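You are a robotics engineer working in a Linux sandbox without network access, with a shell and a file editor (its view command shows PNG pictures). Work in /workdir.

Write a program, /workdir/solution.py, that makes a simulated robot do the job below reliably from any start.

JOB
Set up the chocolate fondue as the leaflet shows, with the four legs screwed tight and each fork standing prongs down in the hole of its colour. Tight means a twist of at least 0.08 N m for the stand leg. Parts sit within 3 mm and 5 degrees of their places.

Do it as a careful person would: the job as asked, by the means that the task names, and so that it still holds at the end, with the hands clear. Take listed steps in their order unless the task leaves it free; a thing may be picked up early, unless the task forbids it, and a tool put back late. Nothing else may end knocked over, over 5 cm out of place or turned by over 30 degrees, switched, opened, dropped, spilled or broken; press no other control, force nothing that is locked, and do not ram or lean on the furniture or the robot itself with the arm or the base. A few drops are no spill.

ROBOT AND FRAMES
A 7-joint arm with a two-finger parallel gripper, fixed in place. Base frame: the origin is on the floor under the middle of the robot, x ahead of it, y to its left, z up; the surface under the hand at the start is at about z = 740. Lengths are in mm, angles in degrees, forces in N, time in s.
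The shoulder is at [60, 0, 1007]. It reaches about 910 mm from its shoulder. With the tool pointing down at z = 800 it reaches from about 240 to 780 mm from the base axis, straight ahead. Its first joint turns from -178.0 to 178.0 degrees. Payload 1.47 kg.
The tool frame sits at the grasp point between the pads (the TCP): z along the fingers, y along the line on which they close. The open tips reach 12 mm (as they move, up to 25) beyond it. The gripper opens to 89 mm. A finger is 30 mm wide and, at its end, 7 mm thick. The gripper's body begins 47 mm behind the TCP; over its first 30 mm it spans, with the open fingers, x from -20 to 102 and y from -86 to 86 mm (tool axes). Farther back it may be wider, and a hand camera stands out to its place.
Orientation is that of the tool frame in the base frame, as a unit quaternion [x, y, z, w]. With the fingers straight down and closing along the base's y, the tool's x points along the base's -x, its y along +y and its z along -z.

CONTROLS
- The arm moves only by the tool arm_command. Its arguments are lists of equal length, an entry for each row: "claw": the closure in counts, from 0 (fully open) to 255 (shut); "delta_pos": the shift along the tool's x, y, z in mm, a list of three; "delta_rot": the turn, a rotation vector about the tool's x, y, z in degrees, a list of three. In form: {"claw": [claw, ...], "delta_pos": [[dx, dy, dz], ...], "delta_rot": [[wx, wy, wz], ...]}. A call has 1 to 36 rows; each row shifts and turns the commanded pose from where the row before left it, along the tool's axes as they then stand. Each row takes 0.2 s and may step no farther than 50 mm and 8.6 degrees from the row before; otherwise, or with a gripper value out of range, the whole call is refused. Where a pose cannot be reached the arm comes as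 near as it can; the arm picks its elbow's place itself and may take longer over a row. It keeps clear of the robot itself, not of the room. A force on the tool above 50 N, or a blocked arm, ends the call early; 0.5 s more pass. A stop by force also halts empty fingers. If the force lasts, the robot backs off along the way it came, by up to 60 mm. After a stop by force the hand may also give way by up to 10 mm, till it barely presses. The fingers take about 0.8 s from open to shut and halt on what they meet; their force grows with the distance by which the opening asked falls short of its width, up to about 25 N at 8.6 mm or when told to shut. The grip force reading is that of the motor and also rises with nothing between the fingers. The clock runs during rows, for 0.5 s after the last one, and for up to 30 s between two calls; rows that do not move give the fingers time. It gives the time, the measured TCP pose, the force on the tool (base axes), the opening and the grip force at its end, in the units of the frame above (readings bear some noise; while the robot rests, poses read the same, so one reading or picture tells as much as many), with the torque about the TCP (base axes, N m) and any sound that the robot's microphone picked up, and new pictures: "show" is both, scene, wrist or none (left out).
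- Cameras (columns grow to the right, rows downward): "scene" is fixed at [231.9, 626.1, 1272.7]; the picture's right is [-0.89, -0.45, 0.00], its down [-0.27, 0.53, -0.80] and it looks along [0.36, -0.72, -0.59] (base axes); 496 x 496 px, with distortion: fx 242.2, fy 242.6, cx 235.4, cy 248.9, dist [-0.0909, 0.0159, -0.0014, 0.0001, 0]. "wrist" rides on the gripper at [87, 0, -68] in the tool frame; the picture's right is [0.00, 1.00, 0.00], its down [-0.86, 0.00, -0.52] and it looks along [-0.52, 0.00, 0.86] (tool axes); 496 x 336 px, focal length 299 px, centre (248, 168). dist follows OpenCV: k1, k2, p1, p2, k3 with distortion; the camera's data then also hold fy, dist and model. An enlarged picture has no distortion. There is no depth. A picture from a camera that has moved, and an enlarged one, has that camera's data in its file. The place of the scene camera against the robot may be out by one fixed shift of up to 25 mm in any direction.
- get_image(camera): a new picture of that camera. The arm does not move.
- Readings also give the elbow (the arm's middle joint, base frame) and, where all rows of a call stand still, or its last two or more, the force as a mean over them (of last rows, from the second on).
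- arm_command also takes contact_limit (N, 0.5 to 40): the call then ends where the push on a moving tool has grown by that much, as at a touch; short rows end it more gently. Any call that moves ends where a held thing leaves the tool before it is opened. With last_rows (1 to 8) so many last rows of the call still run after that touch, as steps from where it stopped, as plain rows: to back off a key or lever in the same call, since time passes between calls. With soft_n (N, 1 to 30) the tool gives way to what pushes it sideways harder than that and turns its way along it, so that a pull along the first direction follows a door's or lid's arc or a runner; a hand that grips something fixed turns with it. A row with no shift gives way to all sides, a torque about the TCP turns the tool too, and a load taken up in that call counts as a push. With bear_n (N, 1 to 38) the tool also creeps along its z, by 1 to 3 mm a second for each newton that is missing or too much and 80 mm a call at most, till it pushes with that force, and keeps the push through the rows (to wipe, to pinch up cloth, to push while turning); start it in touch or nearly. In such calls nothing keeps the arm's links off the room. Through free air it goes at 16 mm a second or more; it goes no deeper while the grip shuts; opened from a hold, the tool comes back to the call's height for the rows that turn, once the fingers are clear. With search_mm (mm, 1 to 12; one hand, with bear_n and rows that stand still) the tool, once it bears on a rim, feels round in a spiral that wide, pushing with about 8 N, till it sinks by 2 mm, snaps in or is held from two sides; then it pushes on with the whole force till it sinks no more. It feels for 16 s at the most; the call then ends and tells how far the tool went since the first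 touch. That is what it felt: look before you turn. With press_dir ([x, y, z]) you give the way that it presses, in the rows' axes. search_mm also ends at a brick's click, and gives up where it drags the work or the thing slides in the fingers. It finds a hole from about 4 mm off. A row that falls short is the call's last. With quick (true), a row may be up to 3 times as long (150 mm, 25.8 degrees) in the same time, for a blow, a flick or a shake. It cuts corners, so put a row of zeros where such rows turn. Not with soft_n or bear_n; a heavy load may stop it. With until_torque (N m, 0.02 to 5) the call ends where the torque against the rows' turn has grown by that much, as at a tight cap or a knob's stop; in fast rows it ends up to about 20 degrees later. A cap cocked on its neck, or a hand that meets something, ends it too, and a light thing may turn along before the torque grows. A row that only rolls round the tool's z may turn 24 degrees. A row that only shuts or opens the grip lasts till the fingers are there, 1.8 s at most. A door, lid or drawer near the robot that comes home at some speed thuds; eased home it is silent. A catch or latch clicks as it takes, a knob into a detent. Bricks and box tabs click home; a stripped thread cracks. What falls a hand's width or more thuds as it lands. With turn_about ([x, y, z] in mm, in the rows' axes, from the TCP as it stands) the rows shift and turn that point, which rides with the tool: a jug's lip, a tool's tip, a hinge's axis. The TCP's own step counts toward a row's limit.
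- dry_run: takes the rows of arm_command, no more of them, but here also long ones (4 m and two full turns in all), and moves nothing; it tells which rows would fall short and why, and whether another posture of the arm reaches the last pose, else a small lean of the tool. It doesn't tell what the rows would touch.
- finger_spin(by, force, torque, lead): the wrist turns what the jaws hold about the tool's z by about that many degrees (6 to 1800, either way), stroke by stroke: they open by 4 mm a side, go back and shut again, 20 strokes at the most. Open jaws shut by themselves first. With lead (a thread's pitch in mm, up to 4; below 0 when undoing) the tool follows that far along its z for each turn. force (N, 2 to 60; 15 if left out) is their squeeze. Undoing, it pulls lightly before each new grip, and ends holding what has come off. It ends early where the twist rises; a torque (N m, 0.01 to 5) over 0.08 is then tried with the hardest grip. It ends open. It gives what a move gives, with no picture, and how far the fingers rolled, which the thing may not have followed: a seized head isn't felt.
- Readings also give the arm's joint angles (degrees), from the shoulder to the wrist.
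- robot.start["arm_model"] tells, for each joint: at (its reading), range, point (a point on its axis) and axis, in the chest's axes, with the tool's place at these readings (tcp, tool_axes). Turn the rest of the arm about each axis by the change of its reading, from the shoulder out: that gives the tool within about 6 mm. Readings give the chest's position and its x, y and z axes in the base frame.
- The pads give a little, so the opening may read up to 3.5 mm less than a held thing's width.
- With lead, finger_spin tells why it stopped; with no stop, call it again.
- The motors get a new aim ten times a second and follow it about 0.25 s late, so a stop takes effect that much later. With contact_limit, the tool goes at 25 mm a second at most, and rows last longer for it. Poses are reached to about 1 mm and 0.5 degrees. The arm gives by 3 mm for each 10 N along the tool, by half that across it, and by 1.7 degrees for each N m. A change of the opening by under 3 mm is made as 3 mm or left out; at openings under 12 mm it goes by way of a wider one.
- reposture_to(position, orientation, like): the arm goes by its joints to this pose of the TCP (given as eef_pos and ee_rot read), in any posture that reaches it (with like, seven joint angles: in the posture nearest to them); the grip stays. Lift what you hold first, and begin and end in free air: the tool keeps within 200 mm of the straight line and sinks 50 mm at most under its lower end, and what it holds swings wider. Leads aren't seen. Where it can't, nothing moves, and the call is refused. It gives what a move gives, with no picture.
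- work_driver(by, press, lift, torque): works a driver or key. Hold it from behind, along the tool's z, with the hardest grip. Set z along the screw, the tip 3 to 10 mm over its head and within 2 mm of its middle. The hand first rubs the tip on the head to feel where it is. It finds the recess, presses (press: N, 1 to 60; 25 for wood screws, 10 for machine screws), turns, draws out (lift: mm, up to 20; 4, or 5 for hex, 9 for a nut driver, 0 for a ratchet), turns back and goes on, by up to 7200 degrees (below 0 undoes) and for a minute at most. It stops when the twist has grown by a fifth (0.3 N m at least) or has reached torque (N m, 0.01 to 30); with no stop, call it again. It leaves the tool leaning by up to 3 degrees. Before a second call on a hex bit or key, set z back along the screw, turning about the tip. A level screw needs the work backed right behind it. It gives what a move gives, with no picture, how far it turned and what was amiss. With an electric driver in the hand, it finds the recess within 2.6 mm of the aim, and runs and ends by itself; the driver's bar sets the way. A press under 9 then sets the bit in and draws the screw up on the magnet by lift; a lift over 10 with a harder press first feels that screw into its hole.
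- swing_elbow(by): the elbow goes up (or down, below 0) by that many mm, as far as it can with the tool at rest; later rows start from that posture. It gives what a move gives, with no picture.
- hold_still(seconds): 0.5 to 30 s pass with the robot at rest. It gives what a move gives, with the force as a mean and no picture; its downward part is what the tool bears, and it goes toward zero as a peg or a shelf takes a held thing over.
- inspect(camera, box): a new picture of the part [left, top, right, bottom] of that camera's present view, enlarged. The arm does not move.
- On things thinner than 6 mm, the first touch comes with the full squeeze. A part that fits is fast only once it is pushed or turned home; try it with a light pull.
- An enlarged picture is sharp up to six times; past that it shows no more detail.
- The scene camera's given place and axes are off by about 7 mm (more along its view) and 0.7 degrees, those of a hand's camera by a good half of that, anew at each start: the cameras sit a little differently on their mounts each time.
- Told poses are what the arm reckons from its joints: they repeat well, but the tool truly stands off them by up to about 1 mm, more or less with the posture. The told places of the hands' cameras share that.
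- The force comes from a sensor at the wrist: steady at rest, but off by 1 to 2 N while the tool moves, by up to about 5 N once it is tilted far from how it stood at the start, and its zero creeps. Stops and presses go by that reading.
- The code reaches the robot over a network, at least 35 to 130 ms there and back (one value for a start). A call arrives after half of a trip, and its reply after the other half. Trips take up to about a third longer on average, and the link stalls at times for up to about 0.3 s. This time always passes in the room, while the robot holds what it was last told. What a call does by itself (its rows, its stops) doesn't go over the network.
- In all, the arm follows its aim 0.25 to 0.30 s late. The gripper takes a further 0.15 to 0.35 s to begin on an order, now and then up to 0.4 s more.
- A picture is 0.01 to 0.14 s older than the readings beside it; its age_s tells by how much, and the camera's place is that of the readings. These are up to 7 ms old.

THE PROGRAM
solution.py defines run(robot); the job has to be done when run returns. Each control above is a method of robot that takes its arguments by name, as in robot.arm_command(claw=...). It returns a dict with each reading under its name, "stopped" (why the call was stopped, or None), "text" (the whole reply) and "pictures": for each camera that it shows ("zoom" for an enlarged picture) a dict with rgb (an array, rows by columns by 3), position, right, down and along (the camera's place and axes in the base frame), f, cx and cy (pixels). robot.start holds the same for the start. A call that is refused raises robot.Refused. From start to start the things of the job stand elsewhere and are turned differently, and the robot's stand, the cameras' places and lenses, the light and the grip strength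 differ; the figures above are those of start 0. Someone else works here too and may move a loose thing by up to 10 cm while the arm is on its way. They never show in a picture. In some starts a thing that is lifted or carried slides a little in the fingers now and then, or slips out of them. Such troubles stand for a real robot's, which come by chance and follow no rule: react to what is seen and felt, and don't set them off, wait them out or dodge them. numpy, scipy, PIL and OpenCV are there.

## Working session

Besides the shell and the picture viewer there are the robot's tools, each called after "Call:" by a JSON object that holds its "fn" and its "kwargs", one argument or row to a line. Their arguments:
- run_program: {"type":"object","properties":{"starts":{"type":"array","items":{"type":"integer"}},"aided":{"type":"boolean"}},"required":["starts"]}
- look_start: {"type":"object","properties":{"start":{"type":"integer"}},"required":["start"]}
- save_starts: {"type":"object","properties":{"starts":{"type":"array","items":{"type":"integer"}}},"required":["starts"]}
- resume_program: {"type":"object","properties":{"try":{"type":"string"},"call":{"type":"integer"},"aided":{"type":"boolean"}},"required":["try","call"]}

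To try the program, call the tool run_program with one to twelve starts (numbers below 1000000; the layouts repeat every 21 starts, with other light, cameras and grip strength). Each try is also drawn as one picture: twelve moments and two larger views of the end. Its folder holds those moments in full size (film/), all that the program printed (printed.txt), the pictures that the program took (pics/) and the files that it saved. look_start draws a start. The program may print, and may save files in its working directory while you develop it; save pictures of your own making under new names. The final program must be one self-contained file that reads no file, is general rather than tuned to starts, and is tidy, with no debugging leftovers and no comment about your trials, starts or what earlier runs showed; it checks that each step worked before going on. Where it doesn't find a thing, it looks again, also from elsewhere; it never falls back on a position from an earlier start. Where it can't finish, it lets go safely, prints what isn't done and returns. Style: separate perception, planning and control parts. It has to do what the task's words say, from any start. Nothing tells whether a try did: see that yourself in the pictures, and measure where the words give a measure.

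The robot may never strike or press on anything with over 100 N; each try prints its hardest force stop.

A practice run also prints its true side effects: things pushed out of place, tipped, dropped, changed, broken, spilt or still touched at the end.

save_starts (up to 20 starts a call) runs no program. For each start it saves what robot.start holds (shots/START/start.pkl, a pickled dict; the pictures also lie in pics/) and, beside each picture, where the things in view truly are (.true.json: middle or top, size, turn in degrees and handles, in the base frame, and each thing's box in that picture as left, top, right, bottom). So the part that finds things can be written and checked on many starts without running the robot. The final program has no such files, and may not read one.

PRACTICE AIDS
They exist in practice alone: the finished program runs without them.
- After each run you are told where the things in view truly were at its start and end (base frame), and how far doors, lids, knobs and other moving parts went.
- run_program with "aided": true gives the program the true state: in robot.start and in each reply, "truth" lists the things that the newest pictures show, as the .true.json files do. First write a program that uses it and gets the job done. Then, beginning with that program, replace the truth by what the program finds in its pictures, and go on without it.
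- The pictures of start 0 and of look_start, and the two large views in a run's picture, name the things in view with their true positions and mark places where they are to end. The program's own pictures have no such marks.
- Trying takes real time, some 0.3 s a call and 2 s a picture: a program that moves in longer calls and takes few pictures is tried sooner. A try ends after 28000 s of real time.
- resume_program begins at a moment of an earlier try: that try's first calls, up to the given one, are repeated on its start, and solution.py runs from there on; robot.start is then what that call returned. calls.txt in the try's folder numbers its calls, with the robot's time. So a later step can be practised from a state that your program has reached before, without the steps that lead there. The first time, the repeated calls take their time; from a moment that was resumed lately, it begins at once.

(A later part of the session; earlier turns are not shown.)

View /workdir/start0/pics/000_scene.png

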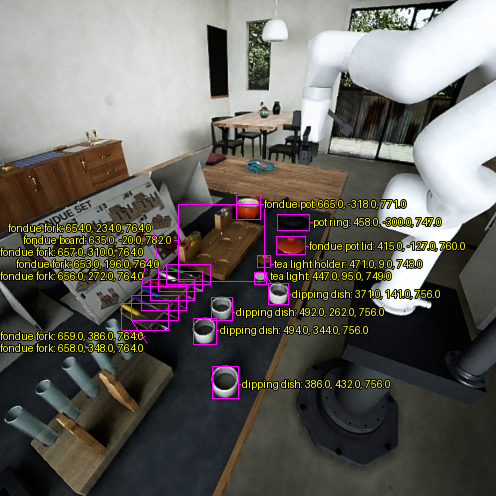

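```bash
cd /workdir && cat src/20_vision.py
```

```text
# ======================================================================================
# Perception: pictures, outlines and how they are matched
# ======================================================================================


def sample(image, uv):
    """The image's values at these (fractional) pixels."""
    flat = np.nan_to_num(uv).reshape(-1, 2).astype(np.float32)
    width = 4096
    padded = np.zeros((-(-len(flat) // width) * width, 2), np.float32)
    padded[:len(flat)] = flat
    values = cv2.remap(image, padded.reshape(-1, width, 2), None, cv2.INTER_LINEAR)
    return values.reshape((-1,) + image.shape[2:])[:len(flat)].reshape(uv.shape[:-1] + image.shape[2:])


def edge_field(tone, blur):
    """The cosine and sine of twice the direction in which the colour changes at sharp edges.

    The size is near 1 at any clear edge, and near 0 on plain surfaces and in soft shadows.
    """
    detail = cv2.GaussianBlur(tone, (0, 0), blur) - cv2.GaussianBlur(tone, (0, 0), 2.5 * blur)
    gx = cv2.Sobel(detail, cv2.CV_32F, 1, 0) * blur / 8
    gy = cv2.Sobel(detail, cv2.CV_32F, 0, 1) * blur / 8
    xx, yy, xy = (gx * gx).mean(2), (gy * gy).mean(2), (gx * gy).mean(2)
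    nearby = cv2.dilate(xx + yy, np.ones((2 * round(1.5 * blur) + 1,) * 2))
    return np.dstack([xx - yy, 2 * xy]) / (0.7 * (xx + yy) + 0.3 * nearby + 0.02 ** 2)[..., None]


class View:
    """A picture of the hand camera, with the camera's pose and the part that the fingers hide."""

    def __init__(self, picture, mount, tool, opening):
        self.rgb = np.asarray(picture["rgb"])[..., :3].astype(np.float32)
        self.tone = np.log(self.rgb + 10)
        axes = np.column_stack([picture[k] for k in ("right", "down", "along")])
        self.told = pose(Rotation.from_matrix(axes).as_matrix(), picture["position"])
        self.f, self.centre = picture["f"], np.array([picture["cx"], picture["cy"]]) - 0.5
        self.tool, self.opening = tool, opening
        self.fields = {}
        self.mount(mount)

    def mount(self, correction):
        """Applies the correction of the camera's told pose, None while it is not known."""
        self.camera = self.told if correction is None else self.told @ correction
        self.eye = self.camera[:3, 3]
        margin = 5.0 if correction is None else 1.2
        self.clear = np.zeros(self.rgb.shape[:2], np.float32)
        self.clear[2:-2, 2:-2] = 1
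        for box in corners(finger_boxes(self.opening) + [[-margin], [margin]]):
            self.hide(apply(self.tool, box))

    def hide(self, points):
        """Leaves out of all matching what lies behind a convex thing with these points."""
        points = points[self.depth(points) > 15]
        if len(points) > 3:
            cv2.fillConvexPoly(self.clear, cv2.convexHull(self.project(points).astype(np.int32)), 0)

    def depth(self, points):
        return (points - self.eye) @ self.camera[:3, 2]

    def project(self, points):
        local = (points - self.eye) @ self.camera[:3, :3]
        return local[..., :2] / np.maximum(local[..., 2:], 1e-3) * self.f + self.centre

    def ground(self, uv, height):
        """The points at this height that these pixels show."""
        uv = np.asarray(uv, float)
        rays = np.concatenate([(uv - self.centre) / self.f, np.ones_like(uv[..., :1])], -1)
        rays = rays @ self.camera[:3, :3].T
        return self.eye + rays * (height - self.eye[2]) / np.minimum(rays[..., 2:], -0.3)

    def sees(self, uv):
        return sample(self.clear, uv) > 0.99

    def field(self, blur):
        blur = round(max(blur, 1.0) * 2) / 2
        if blur not in self.fields:
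            self.fields[blur] = edge_field(self.tone, blur)
        return self.fields[blur]

    def colours(self, points):
        uv = self.project(points)
        return sample(self.rgb, uv)[self.sees(uv)]


class Outline:
    """The edges by which a thing shows in a picture, in its own frame.

    A row holds a point on an axis, the axis, a radius, an angle round the axis, a kind and a
    taper. Rims and lines are fixed on the thing; sides and ends make up the silhouette of a round
    body and depend on where it is seen from.
    """

    RIM, SIDE, TOP, BOTTOM, LINE = range(5)

    def __init__(self):
        self.rows = np.zeros((0, 13))

    def _add(self, kind, at, heights, radii, angles, taper=0.0):
        heights, radii, angles, kind, taper = (a.ravel() for a in np.broadcast_arrays(heights, radii, angles, kind, taper))
        centres = apply(at, np.outer(heights, Z))
        axes = np.tile(np.r_[at[:3, 2], at[:3, 0]], (len(heights), 1))
        rows = np.column_stack([centres, axes, radii, np.radians(angles), kind, taper])
        self.rows = np.vstack([self.rows, rows])
        return self

    def rim(self, height, radius, count=36, at=np.eye(4)):
        return self._add(self.RIM, at, height, radius, np.arange(count) * 360 / count)

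    def sides(self, heights, radii, count=12, at=np.eye(4)):
        radii = np.broadcast_to(radii, 2)
        return self._add(self.SIDE, at, np.linspace(*heights, count)[:, None], np.linspace(*radii, count)[:, None],
                         [0, 180], np.diff(radii) / np.diff(heights))

    def end(self, height, radius, top, count=7, at=np.eye(4), angles=(30, 150)):
        return self._add(self.TOP if top else self.BOTTOM, at, height, radius, np.linspace(*angles, count))

    def line(self, a, b, count):
        a, b = np.asarray(a, float), np.asarray(b, float)
        at = frame(b - a, np.cross(b - a, [0.1, 0.2, 1.0]), a)
        return self._add(self.LINE, at, np.linalg.norm(b - a) * (np.arange(count) + 0.5) / count, 0, 0)

    def edges(self, poses, eye):
        """Points and tangents of the edges, and which of them can show."""
        rotation = np.swapaxes(poses[..., :3, :3], -1, -2)
        centre = self.rows[:, :3] @ rotation + poses[..., None, :3, 3]
        axis, fixed = self.rows[:, 3:6] @ rotation, self.rows[:, 6:9] @ rotation
        radius, angle, kind, taper = self.rows[:, 9:].T
        sight = centre - eye
        along = dot(sight, axis)
        across = sight - axis * along[..., None]
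        lean = np.minimum(radius / np.maximum(np.linalg.norm(across, axis=-1), 1e-6), 1)
        sign = (kind == self.TOP) * 1.0 - (kind == self.BOTTOM)
        side, rim = kind == self.SIDE, kind == self.RIM
        toward = np.where(rim[:, None], fixed, -unit(across))
        share = np.where(side, lean, np.sin(angle) * np.where(sign == 0, 1, sign * np.sign(along)))
        sideways = np.where(side, np.sqrt(1 - lean ** 2), 1) * np.cos(angle)
        radial = toward * share[..., None] + np.cross(toward, axis) * sideways[..., None]
        tangent = np.where((side | (kind == self.LINE))[:, None], axis + taper[:, None] * radial, np.cross(axis, radial))
        shows = ~((side | (sign * along > 0)) & (lean > 0.6))
        return centre + radial * radius[:, None], tangent, shows

    def in_picture(self, poses, view):
        """Pixels and normals of the edges, their mm per pixel, and which are in view."""
        points, tangents, shows = self.edges(poses, view.eye)
        uv = view.project(points)
        normals = unit((view.project(points + 0.1 * tangents) - uv)[..., ::-1] * [1, -1])
        return uv, normals, view.depth(points) / view.f, shows & view.sees(uv)


def doubled(normals):
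    """Normals of edges, in the form that an edge field has."""
    nx, ny = normals[..., 0], normals[..., 1]
    return np.stack([nx * nx - ny * ny, 2 * nx * ny], -1)


def score(views, outline, poses, blur=1.0, least=0.75):
    """How well the outline at these poses matches the views; blur is in mm.

    An outline of which less than the share `least` is in view is marked down.
    """
    if poses.ndim == 3 and len(poses) > 2000:
        return np.concatenate([score(views, outline, poses[i:i + 2000], blur, least)
                               for i in range(0, len(poses), 2000)])
    total, count = 0.0, 0.0
    for view in views:
        uv, normals, scale, seen = outline.in_picture(poses, view)
        values = sample(view.field(min(blur / max(np.median(scale), 0.05), 8)), uv)
        total = total + np.sum(dot(values, doubled(normals)) * seen, -1)
        count = count + seen.sum(-1)
    return total / np.maximum(count, max(least * len(outline.rows), 1))


def nearest_edges(view, outline, at, reach):
    """For each point of the outline, the best edge in the picture within reach (mm) of it."""
    uv, normals, scale, seen = outline.in_picture(at, view)
    reach = np.maximum(reach / np.maximum(scale, 0.02), 2.0)
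    offsets = np.linspace(-1, 1, 33)
    line = uv[:, None] + normals[:, None] * (reach[:, None] * offsets)[..., None]
    tangents = normals[:, None, ::-1] * [1, -1]
    step = normals[:, None] * np.maximum(reach / 10, 0.8)[:, None, None]
    change = np.mean([sample(view.tone, line + k * tangents + step) - sample(view.tone, line + k * tangents - step)
                      for k in (-2, -1, 0, 1, 2)], axis=0)
    strength = np.sqrt(np.mean(change ** 2, -1))
    peak = (strength[:, 1:-1] >= strength[:, :-2]) & (strength[:, 1:-1] > strength[:, 2:])
    merit = peak * np.sqrt(np.maximum(strength[:, 1:-1], 0)) * np.exp(-offsets[1:-1] ** 2)
    best, index = merit.argmax(1) + 1, np.arange(len(uv))
    before, top, after = (strength[index, best + k] for k in (-1, 0, 1))
    fraction = np.clip(0.5 * (before - after) / np.minimum(before - 2 * top + after, -1e-6), -0.5, 0.5)
    found = uv + normals * (reach * (offsets[best] + fraction / 16))[:, None]
    usable = seen & (merit.max(1) > 0) & view.sees(line[:, 0]) & view.sees(line[:, -1])
    return found, normals, scale, usable * np.clip(top / 0.2, 0, 1)


def refine(views, outline, place, spread, reaches):
    """The parameters for which the outline at place(parameters, view) lies on the views' edges.

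    spread tells how far from zero each parameter is expected to be; 0 keeps it there.
    """
    spread = np.asarray(spread, float)
    free = spread > 0

    def expand(scaled):
        parameters = np.zeros(len(spread))
        parameters[free] = scaled * spread[free]
        return parameters

    def residuals(scaled, matches, width):
        parts = []
        for view, (found, normals, scale, weight) in zip(views, matches):
            points = outline.edges(place(expand(scaled), view), view.eye)[0]
            miss = dot(view.project(points) - found, normals) * scale / width
            parts.append(np.sqrt(weight * np.log1p(miss ** 2)) * np.sign(miss))
        return np.concatenate(parts + [scaled])

    scaled = np.zeros(free.sum())
    for reach in reaches:
        matches = [nearest_edges(v, outline, place(expand(scaled), v), reach) for v in views]
        scaled = least_squares(residuals, scaled, args=(matches, reach / 4), max_nfev=8).x
    return expand(scaled)


def fit(views, outline, start, spread, axes=None, reaches=(3, 2, 1.2, 0.8)):
    """The pose near start at which the outline fits best.

    spread is given along and about the axes of the pose `axes`: the room's, at the thing's
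    origin, unless given.
    """
    axes = pose(position=start[:3, 3]) if axes is None else axes
    rest = inverse(axes) @ start
    return axes @ nudge(refine(views, outline, lambda p, _: axes @ nudge(p) @ rest, spread, reaches)) @ rest


def around(start, along, across, yaws=(0,), pivot=np.zeros(3)):
    """Poses near start: shifted along and across its axis on the level, and turned about the pivot."""
    dx, dy, yaw = grid(along, across, yaws)
    centre = pose(position=apply(start, pivot)) @ turn(Z, heading(start[:3, 2]))
    return centre @ shift(dx, dy) @ turn(Z, yaw) @ inverse(centre) @ start


def best_of(views, outline, poses, blur=1.5):
    return poses[np.argmax(score(views, outline, poses, blur))]


class TopView:
    """A view redrawn as seen from straight above, true to scale in the plane at one height."""

    def __init__(self, view, height, cell):
        rows, columns = view.rgb.shape[:2]
        seen = view.ground([[0, 0], [columns, 0], [0, rows], [columns, rows]], height)[:, :2]
        low, high = np.clip([seen.min(0) - 20, seen.max(0) + 20], view.eye[:2] - 500, view.eye[:2] + 500)
        self.x, self.y = np.meshgrid(*(np.arange(a, b + 8 * cell, cell) for a, b in zip(low, high)))
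        uv = view.project(np.dstack([self.x, self.y, np.full_like(self.x, height)]))
        valid = cv2.erode(view.sees(uv).astype(np.float32), np.ones((5, 5)))
        self.cell, self.rgb = cell, sample(view.rgb, uv)
        self.edges = edge_field(np.log(self.rgb + 10), 1.0) * valid[..., None]

    def gather(self, image, points, weights=1.0):
        """For each cell, the weighted mean of the image at these points round it."""
        cells = np.round(points[:, :2] / self.cell).astype(int)
        low, high = np.minimum(cells.min(0), 0), np.maximum(cells.max(0), 0)
        kernel = np.zeros((high - low + 1)[::-1], np.float32)
        np.add.at(kernel, tuple((cells - low).T[::-1]), weights / len(cells))
        return cv2.filter2D(image, -1, kernel, anchor=tuple(map(int, -low)), borderType=cv2.BORDER_CONSTANT)


def scan(view, outline, patches, rest, height, yaws, threshold, cell=1.8):
    """Poses at which a thing with this outline and these colour patches may lie, the best first.

    rest is its pose when it is at the room's x = y = 0 and not turned, height that of its edges.
    """
    top = TopView(view, height, cell)
    centred = shift(*-apply(rest, outline.rows[:, :3].mean(0))[:2]) @ rest
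    masks = [test(top.rgb).astype(np.float32) for _, test in patches]
    best, best_yaw = np.full(top.x.shape, -1.0), np.zeros(top.x.shape)
    for yaw in yaws:
        at = turn(Z, yaw) @ centred
        points, tangents, _ = outline.edges(at, 1e5 * Z)
        level = np.abs(points[:, 2] - height) < 10
        weights = doubled(unit(np.cross(tangents[level], Z)))
        match = sum(top.gather(top.edges[..., i], points[level], weights[:, i]) for i in (0, 1))
        for mask, (spots, _) in zip(masks, patches):
            match *= np.minimum(top.gather(mask, apply(at, spots)) / 0.7, 1)
        best_yaw[match > best] = yaw
        best = np.maximum(best, match)
    peaks = np.argwhere((best > threshold) & (best >= cv2.dilate(best, np.ones((13, 13)))))
    peaks = sorted(map(tuple, peaks), key=lambda p: -best[p])
    return [shift(top.x[p], top.y[p]) @ turn(Z, best_yaw[p]) @ centred for p in peaks]
```

```bash
cd /workdir && cat src/22_parts.py
```

```text
# ======================================================================================
# Perception: what the parts look like
# ======================================================================================


def revolve(profile, at=np.eye(4), pitch=3.5):
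    """Points on the surface swept by a line of (radius, height) pairs turning about z."""
    points = []
    for (r0, z0), (r1, z1) in zip(profile, profile[1:]):
        for share in np.linspace(0, 1, int(np.hypot(r1 - r0, z1 - z0) / pitch) + 2):
            radius, count = r0 + share * (r1 - r0), int(2 * np.pi * max(r0, r1) / pitch) + 4
            points.append(radius * direction(np.arange(count) * 360 / count) + Z * (z0 + share * (z1 - z0)))
    return apply(at, np.vstack(points))


def circle(radius, height):
    return radius * direction(np.arange(0, 360, 20.0)) + Z * height


def strip(heights, offsets=(0,)):
    """Points along a rod's axis, and to either side of it as it lies."""
    height, offset = grid(heights, offsets)
    return np.outer(height, Z) + np.outer(offset, Y)


def is_orange(rgb):
    return (rgb[..., 0] > 1.5 * rgb[..., 1] + 3) & (rgb[..., 0] > 1.8 * rgb[..., 2] + 3)


def is_yellowish(rgb):
    return (rgb[..., 1] > 1.25 * rgb[..., 2] + 5) & (rgb[..., 0] > 0.95 * rgb[..., 1]) & (rgb[..., 0] < 1.9 * rgb[..., 1])


def is_plain(rgb):
    return np.ptp(rgb, axis=-1) < 0.25 * rgb.max(-1) + 10


def is_white(rgb):
    return is_plain(rgb) & (rgb.mean(-1) > 110)


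def is_dark(rgb):
    return is_plain(rgb) & (rgb.mean(-1) < 120)


def is_vivid(rgb):
    return np.ptp(rgb, axis=-1) > 0.35 * rgb.max(-1) + 10


def is_dyed(rgb):
    return is_vivid(rgb) | (rgb.min(-1) > 150)


def is_not(test):
    return lambda rgb: ~test(rgb)


@dataclass
class Rest:
    """A way in which a part can rest, and how to scan for it."""

    pose: np.ndarray
    height: float           # of its clearest edges
    yaws: tuple = (0,)
    cue: Outline = None     # what to scan for, if not the part's outline and patches
    patches: list = None


@dataclass(eq=False)
class Kind:
    """What parts of one kind have in common."""

    name: str
    count: int
    surface: np.ndarray     # points on it
    outline: Outline
    patches: list           # (points on it, test of their colour)
    rests: list
    bright: tuple = None    # points on it that are much brighter than other points on it
    sure: float = 0.5       # the likeness in a wide view that needs no closer look

    def __post_init__(self):
        self.box = np.array([self.surface.min(0), self.surface.max(0)])
        self.middle = self.box.mean(0)


def lying(height, slope):
    """The pose of a rod that lies along x with its origin at this height."""
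    return shift(z=TABLE + height) @ turn(Y, 90 - slope)


STANDING = shift(z=TABLE)
ANY_TURN = np.arange(0, 360, 5.0)
POT_HANDLE = shift(52, 0, 44) @ turn(Y, 85)
HANDLE_PATCH = [(strip(np.arange(104, 168, 4), (-2.5, 2.5)), is_dyed)]
HANDLE_CUE = Outline().sides((102, 168), 6.0, 16)
IN_RACK = lying(FORK_REST_HEIGHT, 0)

LEG = Kind(
    "leg", 4, revolve([(11.2, 0), (11.2, 9), (8, 13.4), (8, 70), (3.3, 70), (3.3, 79.5)]),
    Outline().sides((1.5, 8), 11.25, 5).sides((9.7, 12.7), (10.7, 8.35), 3).sides((16, 68), 7.82, 10)
    .sides((71.5, 76.5), 3.35, 4).end(79.4, 2.3, True, 5).end(0, 11.25, False, 9).end(70.2, 7.82, True, 9),
    [(strip(np.arange(3, 68, 4), (-3, 3)), is_dark)],
    [Rest(lying(11.7, -3), 10, ANY_TURN), Rest(STANDING, 5, cue=Outline().rim(5, 11.5), patches=[(circle(9, 5), is_dark)])],
    bright=(strip([72.5, 74.5, 76.5], (-1.8, 0, 1.8)), strip([50, 56, 62, 66], (-4, 0, 4))), sure=1.0)
HOLDER = Kind(
    "tea light holder", 1, revolve([(23.5, 0), (23.5, 15.6), (19.5, 15.6)]),
    Outline().rim(15.6, 23.47).rim(15.6, 20.7).sides((2, 14), 23.5, 2).end(0, 23.3, False),
    [(circle(21.5, 16), is_yellowish), (circle(8, 12), is_yellowish)],
    [Rest(STANDING, 16)])
TEA_LIGHT = Kind(
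    "tea light", 1, revolve([(19.2, 0), (19.2, 18), (0, 18)]),
    Outline().rim(18, 19.2, 48),
    [(circle(12, 16), is_white), (circle(5, 16), is_white)],
    [Rest(STANDING, 18)])
RING = Kind(
    "ring", 1, np.vstack([revolve([(68, 9.5), (68, 13.5), (44, 13.5)]), revolve([(56, 0), (57, 0)])]),
    Outline().rim(13.7, 68.2, 72).rim(12.9, 43.25, 48),
    [(circle(56, 13.5), is_dark)],
    [Rest(STANDING, 13.5)])
POT = Kind(
    "pot", 1, np.vstack([revolve([(38, 0), (53, 18), (52.4, 62), (48.8, 62), (48.8, 20), (35, 5)]),
                         revolve([(9, 0), (11, 62), (0, 66)], POT_HANDLE)]),
    Outline().rim(61.2, 52.35, 48).rim(61.2, 48.85, 48).sides((8, 58), (9.0, 11.5), 16, POT_HANDLE),
    [(circle(50.6, 62), is_not(is_plain)), (circle(25, 55), is_not(is_orange)),
     (apply(POT_HANDLE, strip(np.arange(10, 60, 5), (-4, 4))), is_orange)],
    [Rest(STANDING, 62, cue=Outline().rim(62, 52.4, 48).rim(62, 48.85, 48), patches=[(circle(25, 55), is_not(is_orange))])])
LID = Kind(
    "lid", 1, revolve([(47, 0), (53.3, 7), (53.3, 9), (8, 20), (13.1, 28), (13.1, 36), (9, 40), (0, 40)]),
    Outline().rim(7.4, 53.35, 72).rim(40.1, 9.05, 18).end(28, 13.1, False, 9, angles=(0, 180)),
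    [(circle(40, 12), is_orange), (circle(25, 16), is_orange)],
    [Rest(STANDING, 7)])
DISH = Kind(
    "dish", 4, revolve([(27.7, 0), (27.7, 32), (24.2, 32), (24.2, 4)]),
    Outline().rim(32, 27.75, 48).rim(32, 25.3, 24),
    [(circle(26, 32), is_white), (circle(10, 28), is_plain)],
    [Rest(STANDING, 32)])
FORK = Kind(
    "fork", 6, revolve([(3.5, 0), (3.5, 20), (2, 25), (2, 100), (6, 100), (6, 170)]),
    Outline().sides((105, 160), 6.0, 16).sides((28, 96), 1.6, 10).sides((3, 17), 3.3, 4)
    .end(99.7, 4.6, False, 7).end(169.3, 3.6, True, 7).sides((163, 168), (5.7, 4.0), 3),
    HANDLE_PATCH + [(strip([103, 105], (-2.5, 2.5)), is_dyed), (strip([165, 167], (-2, 2)), is_dyed),
                    (strip(np.arange(25, 96, 4), (-5, 0, 5)), is_not(is_vivid))],
    [Rest(IN_RACK, FORK_REST_HEIGHT, ANY_TURN[:36], HANDLE_CUE, HANDLE_PATCH),
     Rest(lying(1, 2.2), 6, ANY_TURN[:36], HANDLE_CUE, HANDLE_PATCH)],
    bright=(strip(np.arange(104, 150, 5), (-3, 3)), strip(np.arange(104, 150, 5), (-11, 11))))
KINDS = [POT, LID, RING, DISH, HOLDER, TEA_LIGHT, FORK, LEG]


def merit(views, kind, poses, blur):
    """The score of a part's outline at these poses, marked down where its colours are wrong."""
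    result = score(views, kind.outline, poses, blur)
    for points, test in kind.patches:
        pixels = [v.project(apply(poses, points)) for v in views]
        seen = [v.sees(uv) for v, uv in zip(views, pixels)]
        right = sum((test(sample(v.rgb, uv)) & s).sum(-1) for v, uv, s in zip(views, pixels, seen))
        result = result * np.clip((right + 0.5) / (0.7 * sum(s.sum(-1) for s in seen) + 0.5), 0.1, 1)
    if kind.bright:
        light, dark = (np.mean([sample(v.tone, v.project(apply(poses, p))) for v in views], axis=0) for p in kind.bright)
        result = result * np.clip(0.3 + 1.2 * (light - dark.mean(-2, keepdims=True)).max(-1), 0.3, 1).mean(-1)
    return result


def showing(views, outline, at, least=0.6):
    """Those of the views that show most of the outline."""
    return [v for v in views if outline.in_picture(at, v)[3].mean() >= least]


def likeness(views, kind, at, blur=0.8):
    """How sure it is, from 0 to 1, that the views show a part of this kind at this pose."""
    views = showing(views, kind.outline, at)
    return float(merit(views, kind, at, blur)) if views else 0.0


def upright(at):
    return at[2, 2] > 0.9


def pivot_of(kind, at):
    """The middle of what a part is best known by."""
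    return np.zeros(3) if upright(at) else 135 * Z if kind is FORK else kind.middle


def first_guess(views, kind, start):
    """The pose near a scan's hit that also tells which way the part points."""
    if not upright(start):
        poses = around(start, span(16, 2), span(2, 2), [-2, 2, 178, 182], pivot_of(kind, start))
    elif kind is POT:
        poses = around(start, [0], [0], np.arange(0, 360, 1.5))
    else:
        poses = around(start, span(3, 1.5), span(3, 1.5))
    return poses[np.argmax(merit(views, kind, poses, 1.5))]


def settle(views, kind, start, limit):
    """The pose of a part that rests within limit of start, shifted and turned on its support only."""
    turns = 0 if upright(start) and kind is not POT else 1
    pivot = pivot_of(kind, start)
    poses = around(start, span(limit + 1.5 * turns, 1.5), span(limit, 1.5), span(turns * (1.5 + limit / 2), 1.5), pivot)
    at = poses[np.argmax(merit(views, kind, poses, 1.2))]
    return best_of(views, kind.outline, around(at, span(1, 0.5), span(1, 0.5), span(turns, 0.5), pivot), 0.5)


def pinpoint(views, kind, start, limit):
    """The same, to a fraction of a pixel."""
    at = settle(views, kind, start, limit)
    turns = 0 if upright(start) and kind is not POT else 1
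    return fit(views, kind.outline, at, [1, 1, 0, 0, 0, turns], reaches=(1.0, 0.7))


def colour_of(view, kind, at):
    colours = view.colours(apply(at, kind.patches[0][0]))
    return np.median(colours, axis=0) if len(colours) else np.zeros(3)


def socket_outline():
    """The four sockets under the ring, as far as they show from a low angle."""
    outline = Outline()
    for x, y in STUDS:
        outline.sides((0.7, 8), 7.5, 6, shift(x, y)).end(0, 7.5, False, 13, shift(x, y), (10, 170))
    return outline


SOCKETS = socket_outline()


def ring_turn(views, at):
    """The ring's pose with its sockets where the views show them, and how sure that is."""
    def match(poses, blur):
        total = count = 0
        for view in views:
            uv, normals, scale, seen = SOCKETS.in_picture(poses, view)
            points = SOCKETS.edges(poses, view.eye)[0]
            radii = [np.linalg.norm((points + (view.eye - points) * ((at[2, 3] + height - points[..., 2:])
                                                                     / (view.eye[2] - points[..., 2:])))[..., :2] - at[:2, 3], axis=-1)
                     for height in (9, 13.5)]
            seen = seen & ((np.minimum(*radii) > 69) | (np.maximum(*radii) < 42.5))
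            values = sample(view.field(blur / np.median(scale)), uv)
            total, count = total + np.sum(dot(values, doubled(normals)) * seen, -1), count + seen.sum(-1)
        return total / np.maximum(count, 20 * len(views))

    poses = at @ turn(Z, np.arange(0, 90, 0.5))
    poses = poses[np.argmax(match(poses, 1.0))] @ turn(Z, span(1.5, 0.1))
    matches = match(poses, 0.5)
    return poses[np.argmax(matches)], matches.max()


def as_gripped(view, kind, at):
    """The pose of a part that the fingers have closed on, and which still rests on its support."""
    poses = around(at, span(3, 0.75), span(3, 0.75))
    near = poses[np.argmax(score([view], kind.outline, poses, 1.0, least=0.3) * (1 - 0.03 * distance(poses, at)))]
    return fit([view], kind.outline, near, [1, 1, 0, 0, 0, 0.5 * (not upright(at))], reaches=(1.5, 1, 0.7))


def in_hand(view, kind, at):
    """The pose of a held part that was at this one, and may have slid or swung between the pads since.

    Its distance from the camera shows only faintly, so it is taken to have crept straight down
    unless the picture clearly says otherwise.
    """
    def match(poses, blur):
        return score([view], kind.outline, poses, blur, least=0.3)

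    def best(downs, acrosses, swings, spread):
        down, across, swing = grid(downs, acrosses, swings)
        poses = pads @ shift(down, across) @ turn(Z, swing) @ inverse(pads) @ at
        doubt = 0.006 * np.abs(down) + 0.02 * np.abs(across) + 0.008 * np.abs(swing)
        return fit([view], kind.outline, poses[np.argmax(match(poses, 1.2) * (1 - doubt))], spread, pads, (2, 1.5, 1, 0.7))

    pads, rod = frame(view.tool[:3, 1], -Z, apply(view.tool, 15 * Z)), kind in (LEG, FORK)
    crept = best(np.arange(-1, 4.1, 1), [0], [0], [1, 0, 1, 0, 0.3 * rod, 0])
    at = pads @ shift(z=(inverse(pads) @ crept - inverse(pads) @ at)[2, 3] * (not rod)) @ inverse(pads) @ at
    slid = best(np.arange(-6, 18.1, 1.5), span(9, 1.5), span(16, 2), [1, 0.1, 0.5, 0, 0.3 * rod, 1])
    return slid if match(slid, 0.8) > 1.2 * match(crept, 0.8) + 0.05 else crept


FORK_IN_HOLE = (Outline().sides((105, 160), 6.0, 16).sides((68, 96), 1.6, 6).end(99.7, 4.6, False, 7)
                .end(169.3, 3.6, True, 7).sides((163, 168), (5.7, 4.0), 3))


def on_seat(views, kind, at):
    """The pose of a part that was put down at this one, which it may have missed, and how sure that is."""
    if kind is FORK:
        x, y, z = grid(span(6, 0.5), span(6, 0.5), span(6, 2))
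        outline, poses, spread = FORK_IN_HOLE, at @ shift(z=z) @ turn(X, x) @ turn(Y, y), [0.3, 0.3, 1, 1, 1, 0]
    else:
        outline, poses, spread = kind.outline, shift(*grid(span(5, 1), span(5, 1), span(8, 1))) @ at, [1, 1, 1, 1, 1, kind is POT]
    found = fit(views, outline, best_of(views, outline, poses, 1.0), spread, reaches=(2, 1.2, 0.8))
    return found, float(score(views, outline, found, 0.8))
```

```bash
cd /workdir && cat src/25_board.py src/30_kin.py
```

```text
# ======================================================================================
# Perception: the board, the camera's calibration and the furniture
# ======================================================================================


def board_outline():
    outline = Outline()
    hx, hy = BOARD_HALF
    for side in (1, -1):
        outline.line([-hx + 8, side * hy, BOARD_TOP - 1], [BLOCK_X[0] - 10, side * hy, BOARD_TOP - 1], 14)
    outline.line([-hx, -hy + 8, BOARD_TOP - 1], [-hx, hy - 8, BOARD_TOP - 1], 30)
    outline.line([hx, -50, BOARD_TOP - 1], [hx, 50, BOARD_TOP - 1], 10)
    outline.rim(BOARD_TOP - 0.5, 25.0, 24)
    for x, y in DISH_SEATS:
        outline.rim(BOARD_TOP - 0.5, 28.8, 20, shift(x, y))
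    for x, y in HOLES:
        outline.rim(BLOCK_TOP, 11.0, 16, shift(x, y))
    return outline


def board_marks():
    """The board's sharpest edges: the rings round the holes, the stud tips and the middle seat."""
    outline = Outline().rim(BOARD_TOP - 0.3, 25.2, 48)
    for x, y in HOLES:
        outline.rim(BLOCK_TOP, 10.95, 28, shift(x, y)).rim(BLOCK_TOP, 6.0, 14, shift(x, y))
    for x, y in STUDS:
        outline.rim(STUD_TOP, 2.05, 8, shift(x, y))
    return outline


def board_signs():
    """The marks, and the dish seats: some of these show wherever a part is put on the board."""
    outline = board_marks()
    for x, y in DISH_SEATS:
        outline.rim(BOARD_TOP - 0.3, 28.6, 48, shift(x, y))
    return outline


BOARD_OUTLINE, BOARD_MARKS, BOARD_SIGNS = board_outline(), board_marks(), board_signs()


def find_board(view):
    """The board's rough pose if this view shows it, else None."""
    found = scan(view, BOARD_OUTLINE, [], shift(z=TABLE), TABLE + BOARD_TOP, np.arange(0, 360, 3.0), 0.15, 2.5)[:4]
    found = [t @ turn(Z, half) for t in found for half in (0, 180)]
    found = [best_of([view], BOARD_OUTLINE, around(t, span(8, 2), span(8, 2), span(3, 1)), 2) for t in found]
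    merits = [score([view], BOARD_OUTLINE, t, 2, least=0.8) for t in found]
    return found[np.argmax(merits)] if found and max(merits) > 0.3 else None


def calibrate(views, board):
    """The correction of the camera's told pose, and the board's pose, from views all round it."""
    singles = [best_of([v], BOARD_OUTLINE, around(board, span(12, 2), span(12, 2), span(2, 1)), 2) for v in views]
    singles = [fit([v], BOARD_OUTLINE, t, [3, 3, 5, 1, 1, 1], reaches=(4, 3, 2)) for v, t in zip(views, singles)]
    landmarks = np.array([[x, y, BLOCK_TOP] for x, y in HOLES] + [[x, y, BOARD_TOP] for x, y in DISH_SEATS])
    spread = np.array([4, 4, 4, 0.5, 0.5, 0.5, 10, 10, 1.5, 0, 0, 2])

    def seen_at(parameters, view):
        return view.camera @ inverse(view.told @ nudge(parameters[:6])) @ board @ nudge(parameters[6:])

    def mismatch(scaled):
        misses = []
        for view, single in zip(views, singles):
            uv = view.project(apply(single, landmarks))
            miss = view.project(apply(seen_at(scaled * spread, view), landmarks)) - uv
            misses.append((miss * view.sees(uv)[:, None] * 300 / view.f).ravel())
        return np.concatenate(misses + [0.5 * scaled])

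    rough = least_squares(mismatch, np.zeros(12), loss="soft_l1").x * spread
    return nudge(rough[:6]), board @ nudge(rough[6:])


def sharpen_calibration(views, mount, board):
    """The same, more exactly, from enlarged views of the board's marks."""
    def seen_at(parameters, view):
        return view.camera @ inverse(view.told @ mount @ nudge(parameters[:6])) @ board @ nudge(parameters[6:])

    fine = refine(views, BOARD_MARKS, seen_at, [2, 2, 2, 0.4, 0.4, 0.4, 2, 2, 1, 0, 0, 0.5], (2.5, 2, 1.5, 1, 0.8))
    return mount @ nudge(fine[:6]), board @ nudge(fine[6:])


def track_board(view, board):
    """The board's pose as a view from near by shows it; None if it is not there any more."""
    if BOARD_SIGNS.in_picture(board, view)[3].sum() < 50:
        return board
    near = best_of([view], BOARD_SIGNS, around(board, span(5, 1), span(5, 1), span(1.5, 0.5)), 1.0)
    if score([view], BOARD_SIGNS, near, 1.0, least=0) < score([view], BOARD_SIGNS, board, 1.0, least=0) + 0.08:
        near = board
    near = fit([view], BOARD_SIGNS, near, [0.3, 0.3, 0, 0, 0, 0.03], reaches=(1.5, 1.0))
    return near if score([view], BOARD_SIGNS, near, 1.0, least=0) > 0.2 else None


def hole_colours(views, board):
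    """The colour of the ring round each fork hole."""
    ring = 8.5 * direction(np.arange(0, 360, 20.0))
    return [np.median(np.vstack([v.colours(apply(board, ring + [x, y, BLOCK_TOP])) for v in views]), axis=0)
            for x, y in HOLES]


def tint(rgb):
    """A colour's hue as a unit vector, which shrinks to nothing for white: the same in any light."""
    red, green, blue = np.sqrt(rgb / max(np.max(rgb), 1))
    chroma = np.array([red - (green + blue) / 2, 0.866 * (green - blue)])
    return chroma / max(np.linalg.norm(chroma), 0.15)


def fork_for(hole, forks, colours):
    """Which of the forks belongs in this hole, given the colours of all holes; None if none does."""
    unlike = np.array([[np.linalg.norm(tint(fork.colour) - tint(colour)) for colour in colours] for fork in forks])
    pairs = zip(*linear_sum_assignment(unlike.reshape(-1, len(colours)) ** 2))
    return next((forks[i] for i, j in pairs if j == hole and unlike[i, j] < 0.8), None)


@dataclass
class Fixture:
    """Something that stands beside the board and has to be kept clear of."""

    outline: Outline
    near: tuple             # where to look for it, in the board's frame
    boxes: list             # (pose, low corner, high corner) in its own frame


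LEAN = turn(Y, 30)
LEAFLET = Fixture(
    Outline().line([0, -205, 4], [0, 205, 4], 30).line([5, 212, 13], [60, 212, 108], 10)
    .line([5, -212, 13], [60, -212, 108], 10),
    (120, 260), [(shift(), [0, -215, 0], [300, 215, 5]), (LEAN, [-2, -215, 0], [2, 215, 305])])
CARD_STAND = Fixture(
    Outline().line([0, -205, 3], [0, 205, 3], 30).line([5, 210, 3], [60, 210, 3], 8).line([5, -210, 3], [60, -210, 3], 8),
    (230, -170), [(shift(), [0, -215, 0], [200, 900, 5]), (shift(), [12, -215, 0], [22, 215, 270])])
TUBE_RACK = Fixture(
    Outline().line([5, 0, 30], [125, 0, 30], 14).line([0, 5, 30], [0, 120, 30], 10).line([130, 5, 30], [130, 120, 30], 10),
    (-140, 480), [(shift(), [-5, -5, 0], [135, 300, 36]), (shift(), [10, 15, 0], [130, 300, 165])])
TABLE_EDGE = Fixture(
    Outline().line([0, -350, 0], [0, 350, 0], 40),
    (-320, 0), [(shift(), [-500, -900, -40], [0, 900, -30])])
FIXTURES = [LEAFLET, CARD_STAND, TUBE_RACK, TABLE_EDGE]

BOARD_BOXES = [(shift(), [-BOARD_HALF[0], -BOARD_HALF[1], 0], [*BOARD_HALF, BOARD_TOP]),
               (shift(), [BLOCK_X[0], BLOCK_Y[0], BOARD_TOP], [BLOCK_X[1], BLOCK_Y[1], BLOCK_TOP]),
               (shift(), [BLOCK_X[0], -BLOCK_Y[1], BOARD_TOP], [BLOCK_X[1], -BLOCK_Y[0], BLOCK_TOP])]
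RACK_BOXES = [(shift(), [38, -28, 0], [160, 28, 9]), (shift(), [38, -28, 0], [48, 28, 27]),
              (shift(), [150, -28, 0], [160, 28, 27])]


def find_fixture(views, fixture, board):
    at = board @ shift(*fixture.near)
    for along, across, yaws, blur in ((span(50, 3), span(48, 8), span(4, 2), 4), (span(4, 1), span(30, 2), span(2, 1), 2)):
        dx, dy, yaw = grid(along, across, yaws)
        at = best_of(views, fixture.outline, at @ shift(dx, dy) @ turn(Z, yaw), blur)
    return at


# ======================================================================================
# Perception: the scene as it is known
# ======================================================================================


def box_points(at, low, high):
    """Points on the top and the sides of a box; large boxes get fewer."""
    size = np.subtract(high, low)
    pitch = 4 if size.max() < 200 else 8 if size.max() < 800 else 200
    x, y, z = grid(*(np.linspace(a, b, int((b - a) / pitch) + 2) for a, b in zip(low, high)))
    outside = np.isin(x, (low[0], high[0])) | np.isin(y, (low[1], high[1])) | (z == high[2])
    return apply(at, np.column_stack([x, y, z])[outside])


@dataclass(eq=False)
class Part:
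    kind: Kind
    at: np.ndarray
    colour: np.ndarray = None
    placed: bool = False
    moves: int = 0          # how often it was put down on the table to be taken anew
    keyed: bool = False     # whether it is known how a ring's sockets are turned

    @property
    def middle(self):
        return apply(self.at, self.kind.middle)

    @property
    def points(self):
        return apply(self.at, self.kind.surface)


def overlap(a, b):
    """Whether two parts would be in each other's way."""
    if np.linalg.norm(a.middle - b.middle) > 180:
        return False
    cores = [apply(p.at, np.outer(np.linspace(0.1, 0.9, 25) * p.kind.box[1, 2], Z))[:, :2] for p in (a, b)]
    radii = [min(p.kind.box[1, 1], 8 if p.kind is LEG else 99) for p in (a, b)]
    return np.linalg.norm(cores[0][:, None] - cores[1], axis=-1).min() < sum(radii) - 3


def footprint(at, boxes):
    """What a fixed thing covers of the table: that is its first box."""
    return inverse(at), np.array(boxes[0][1:])[:, :2]


class Scene:
    """The board, the fixtures and the parts."""

    BOARD_POINTS = np.vstack([box_points(*box) for box in BOARD_BOXES])

    def __init__(self, board):
        self.board, self.hole_colours = board, None
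        self.parts, self.footprints, self.racks, self.solid = [], [], [], np.zeros((0, 3))

    def add_boxes(self, at, boxes):
        self.solid = np.vstack([self.solid] + [box_points(at @ t, low, high) for t, low, high in boxes])
        (self.racks if boxes is RACK_BOXES else self.footprints).append(footprint(at, boxes))

    def add(self, part):
        self.parts.append(part)
        if part.kind is FORK and abs(part.middle[2] - TABLE - FORK_REST_HEIGHT) < 3:
            self.add_boxes(shift(*part.at[:2, 3], TABLE) @ turn(Z, heading(part.at[:3, 2])), RACK_BOXES)

    def move_board(self, board):
        for part in self.parts:
            if part.placed:
                part.at = board @ inverse(self.board) @ part.at
        self.board = board

    def is_open(self, point, margin, racks=True):
        """Whether this point lies over the bare table, this far from its edge and all fixed things."""
        for back, (low, high) in [footprint(self.board, BOARD_BOXES)] + self.footprints + (self.racks if racks else []):
            local = apply(back, point)[:2]
            if np.all((local > low - margin) & (local < high + margin)):
                return False
        return True

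    def obstacles(self, without=None):
        return np.vstack([self.solid, apply(self.board, self.BOARD_POINTS)]
                         + [p.points for p in self.parts if p is not without])

    def lacks(self, kind):
        return kind.count - sum(p.kind is kind for p in self.parts)

    def loose(self, kind):
        return [p for p in self.parts if p.kind is kind and not p.placed]


def find_parts(views, kind, scene, others, least):
    """(likeness, part) for parts of this kind that the views show on the table, the surest first."""
    def possible(part, shares=(0.2, 0.7)):
        spots = apply(part.at, np.outer(shares, kind.box[1, 2] * Z))
        free = all(scene.is_open(spot, 14, racks=spot[2] < TABLE + FORK_REST_HEIGHT - 3 or kind is not FORK) for spot in spots)
        return free and not any(overlap(part, other) for other in others)

    found = []
    for view in views:
        for rest in kind.rests:
            starts = scan(view, rest.cue or kind.outline, rest.patches or kind.patches, rest.pose,
                          TABLE + rest.height, rest.yaws, 0.12)
            for start in [at for at in starts if possible(Part(kind, at), [0.7])][:3 + 2 * kind.count]:
                at = first_guess([view], kind, start)
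                if merit([view], kind, at, 1.2) > 0.6 * least:
                    at = settle([view], kind, at, 1.5)
                    found.append((likeness([view], kind, at), Part(kind, at, colour_of(view, kind, at))))
    kept = []
    for sureness, part in sorted(found, key=lambda pair: -pair[0]):
        if sureness > least and possible(part) and not any(overlap(part, other) for _, other in kept):
            kept.append((sureness, part))
    return kept


# ======================================================================================
# Planning: the arm's kinematics
# ======================================================================================

SHOULDER = np.array([60.0, 0.0, 1007.0])
UPPER_ARM, FOREARM, HAND = np.array([[52.5, 0, 293.0], [-77.5, 0, 342.5], [-76.0, 0, 246.8]])
JOINT_LIMITS = np.array([[-175, 175], [-116, 118], [-175, 175], [29, 181], [-175, 175], [-95, 178], [-175, 175]])
STRAIGHT_ELBOW = np.degrees(np.arctan2(*UPPER_ARM[::2]) - np.arctan2(*FOREARM[::2]))
FULL_STRETCH = np.linalg.norm(UPPER_ARM) + np.linalg.norm(FOREARM)
FLANGE = np.diag([-1.0, -1.0, 1.0])


def about(axis, angle):
    """Rotation matrices about y (axis 1) or z (axis 2)."""
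    c, s = np.cos(np.radians(angle)), np.sin(np.radians(angle))
    i, j = (axis + 1) % 3, (axis + 2) % 3
    matrix = np.zeros(np.shape(angle) + (3, 3))
    matrix[..., axis, axis], matrix[..., i, i], matrix[..., j, j], matrix[..., j, i], matrix[..., i, j] = 1, c, c, s, -s
    return matrix


def chain(joints):
    """The tool's pose, and a point on each joint's axis and its direction."""
    frames, rotation = [], np.eye(3)
    for i, angle in enumerate(joints):
        rotation = rotation @ about(2 - i % 2, angle)
        frames.append(rotation)
    elbow = SHOULDER + frames[2] @ UPPER_ARM
    wrist = elbow + frames[3] @ FOREARM
    tcp = wrist + frames[5] @ HAND
    points = np.array([SHOULDER, SHOULDER, SHOULDER, elbow, wrist, wrist, tcp])
    return pose(frames[6] @ FLANGE, tcp), points, np.array([f[:, 2 - i % 2] for i, f in enumerate(frames)])


def postures(tool):
    """The joint angles that put the tool at this pose, for each angle of the last joint."""
    q7 = np.arange(-174, 175, 3.0)
    r6 = tool[:3, :3] @ FLANGE @ about(2, -q7)
    reach = tool[:3, 3] - r6 @ HAND - SHOULDER
    upper, fore = np.linalg.norm(UPPER_ARM), np.linalg.norm(FOREARM)
    cosine = (dot(reach, reach) - upper ** 2 - fore ** 2) / (2 * upper * fore)
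    ok = np.abs(cosine) < 1
    q7, r6, reach = q7[ok], r6[ok], unit(reach[ok])
    q4 = STRAIGHT_ELBOW + np.degrees(np.arccos(cosine[ok]))
    reach3 = unit(UPPER_ARM + about(1, q4) @ FOREARM)
    normal3 = np.cross(Y, reach3)
    along = dot(r6[:, :, 1], reach)
    across = r6[:, :, 1] - along[:, None] * reach
    slope = np.tan(np.radians(q4) - np.arctan2(reach3[:, 0], reach3[:, 2]))
    share = -along / (np.linalg.norm(across, axis=1) * slope + 1e-9)
    rest = np.sqrt(np.maximum(1 - share ** 2, 0))
    found = []
    for side in (1, -1):
        normal = share[:, None] * unit(across) + side * rest[:, None] * np.cross(reach, unit(across))
        r3 = (np.stack([reach, normal, np.cross(reach, normal)], -1)
              @ np.stack([reach3, normal3, np.cross(reach3, normal3)], -2))
        wrist = np.swapaxes(r3 @ about(1, q4), 1, 2) @ r6
        q5, q6 = np.arctan2(-wrist[:, 0, 1], wrist[:, 1, 1]), np.arctan2(-wrist[:, 2, 0], wrist[:, 2, 2])
        for s in (1, -1):
            q1, q3 = np.arctan2(s * r3[:, 1, 2], s * r3[:, 0, 2]), np.arctan2(s * r3[:, 2, 1], -s * r3[:, 2, 0])
            q2 = s * np.arccos(np.clip(r3[:, 2, 2], -1, 1))
            found.append(np.column_stack([*np.degrees([q1, q2, q3]), q4, *np.degrees([q5, q6]), q7])[np.abs(share) <= 1])
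    found = np.vstack(found)
    return found[slack(found).min(-1) > 0]


def slack(joints):
    """How far each joint is from the nearer end of its range."""
    return np.minimum(joints - JOINT_LIMITS[:, 0], JOINT_LIMITS[:, 1] - joints)


def strain(joints):
    """How awkward a posture is: the elbow out of the upright plane, or joints near their ends."""
    ends = np.maximum(0, np.array([30, 20, 30, 14, 30, 35, 30]) - slack(joints)).sum(-1)
    return 0.5 * np.abs(joints[..., 2]) + 0.25 * np.abs(joints[..., 4]) + 0.05 * np.abs(joints[..., 6]) + 2 * ends


def easiest_posture(tool):
    found = postures(tool)
    return found[np.argmin(strain(found))] if len(found) else None


def track(joints, poses):
    """The joint angles by which the arm follows these poses; None if it can't."""
    path, weights = [], np.array([1, 1, 1, 200, 200, 200.0])
    for target in poses:
        for _ in range(8):
            tool, points, axes = chain(joints)
            miss = weights * np.r_[target[:3, 3] - tool[:3, 3], np.radians(rotation_vector(target @ inverse(tool)))]
            if np.linalg.norm(miss) < 1.0:
                break
            jacobian = weights[:, None] * np.vstack([np.cross(axes, tool[:3, 3] - points).T, axes.T])
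            joints = joints + np.degrees(jacobian.T @ np.linalg.solve(jacobian @ jacobian.T + 25 * np.eye(6), miss))
        else:
            return None
        if slack(joints).min() < 0:
            return None
        path.append(joints)
    return path
```

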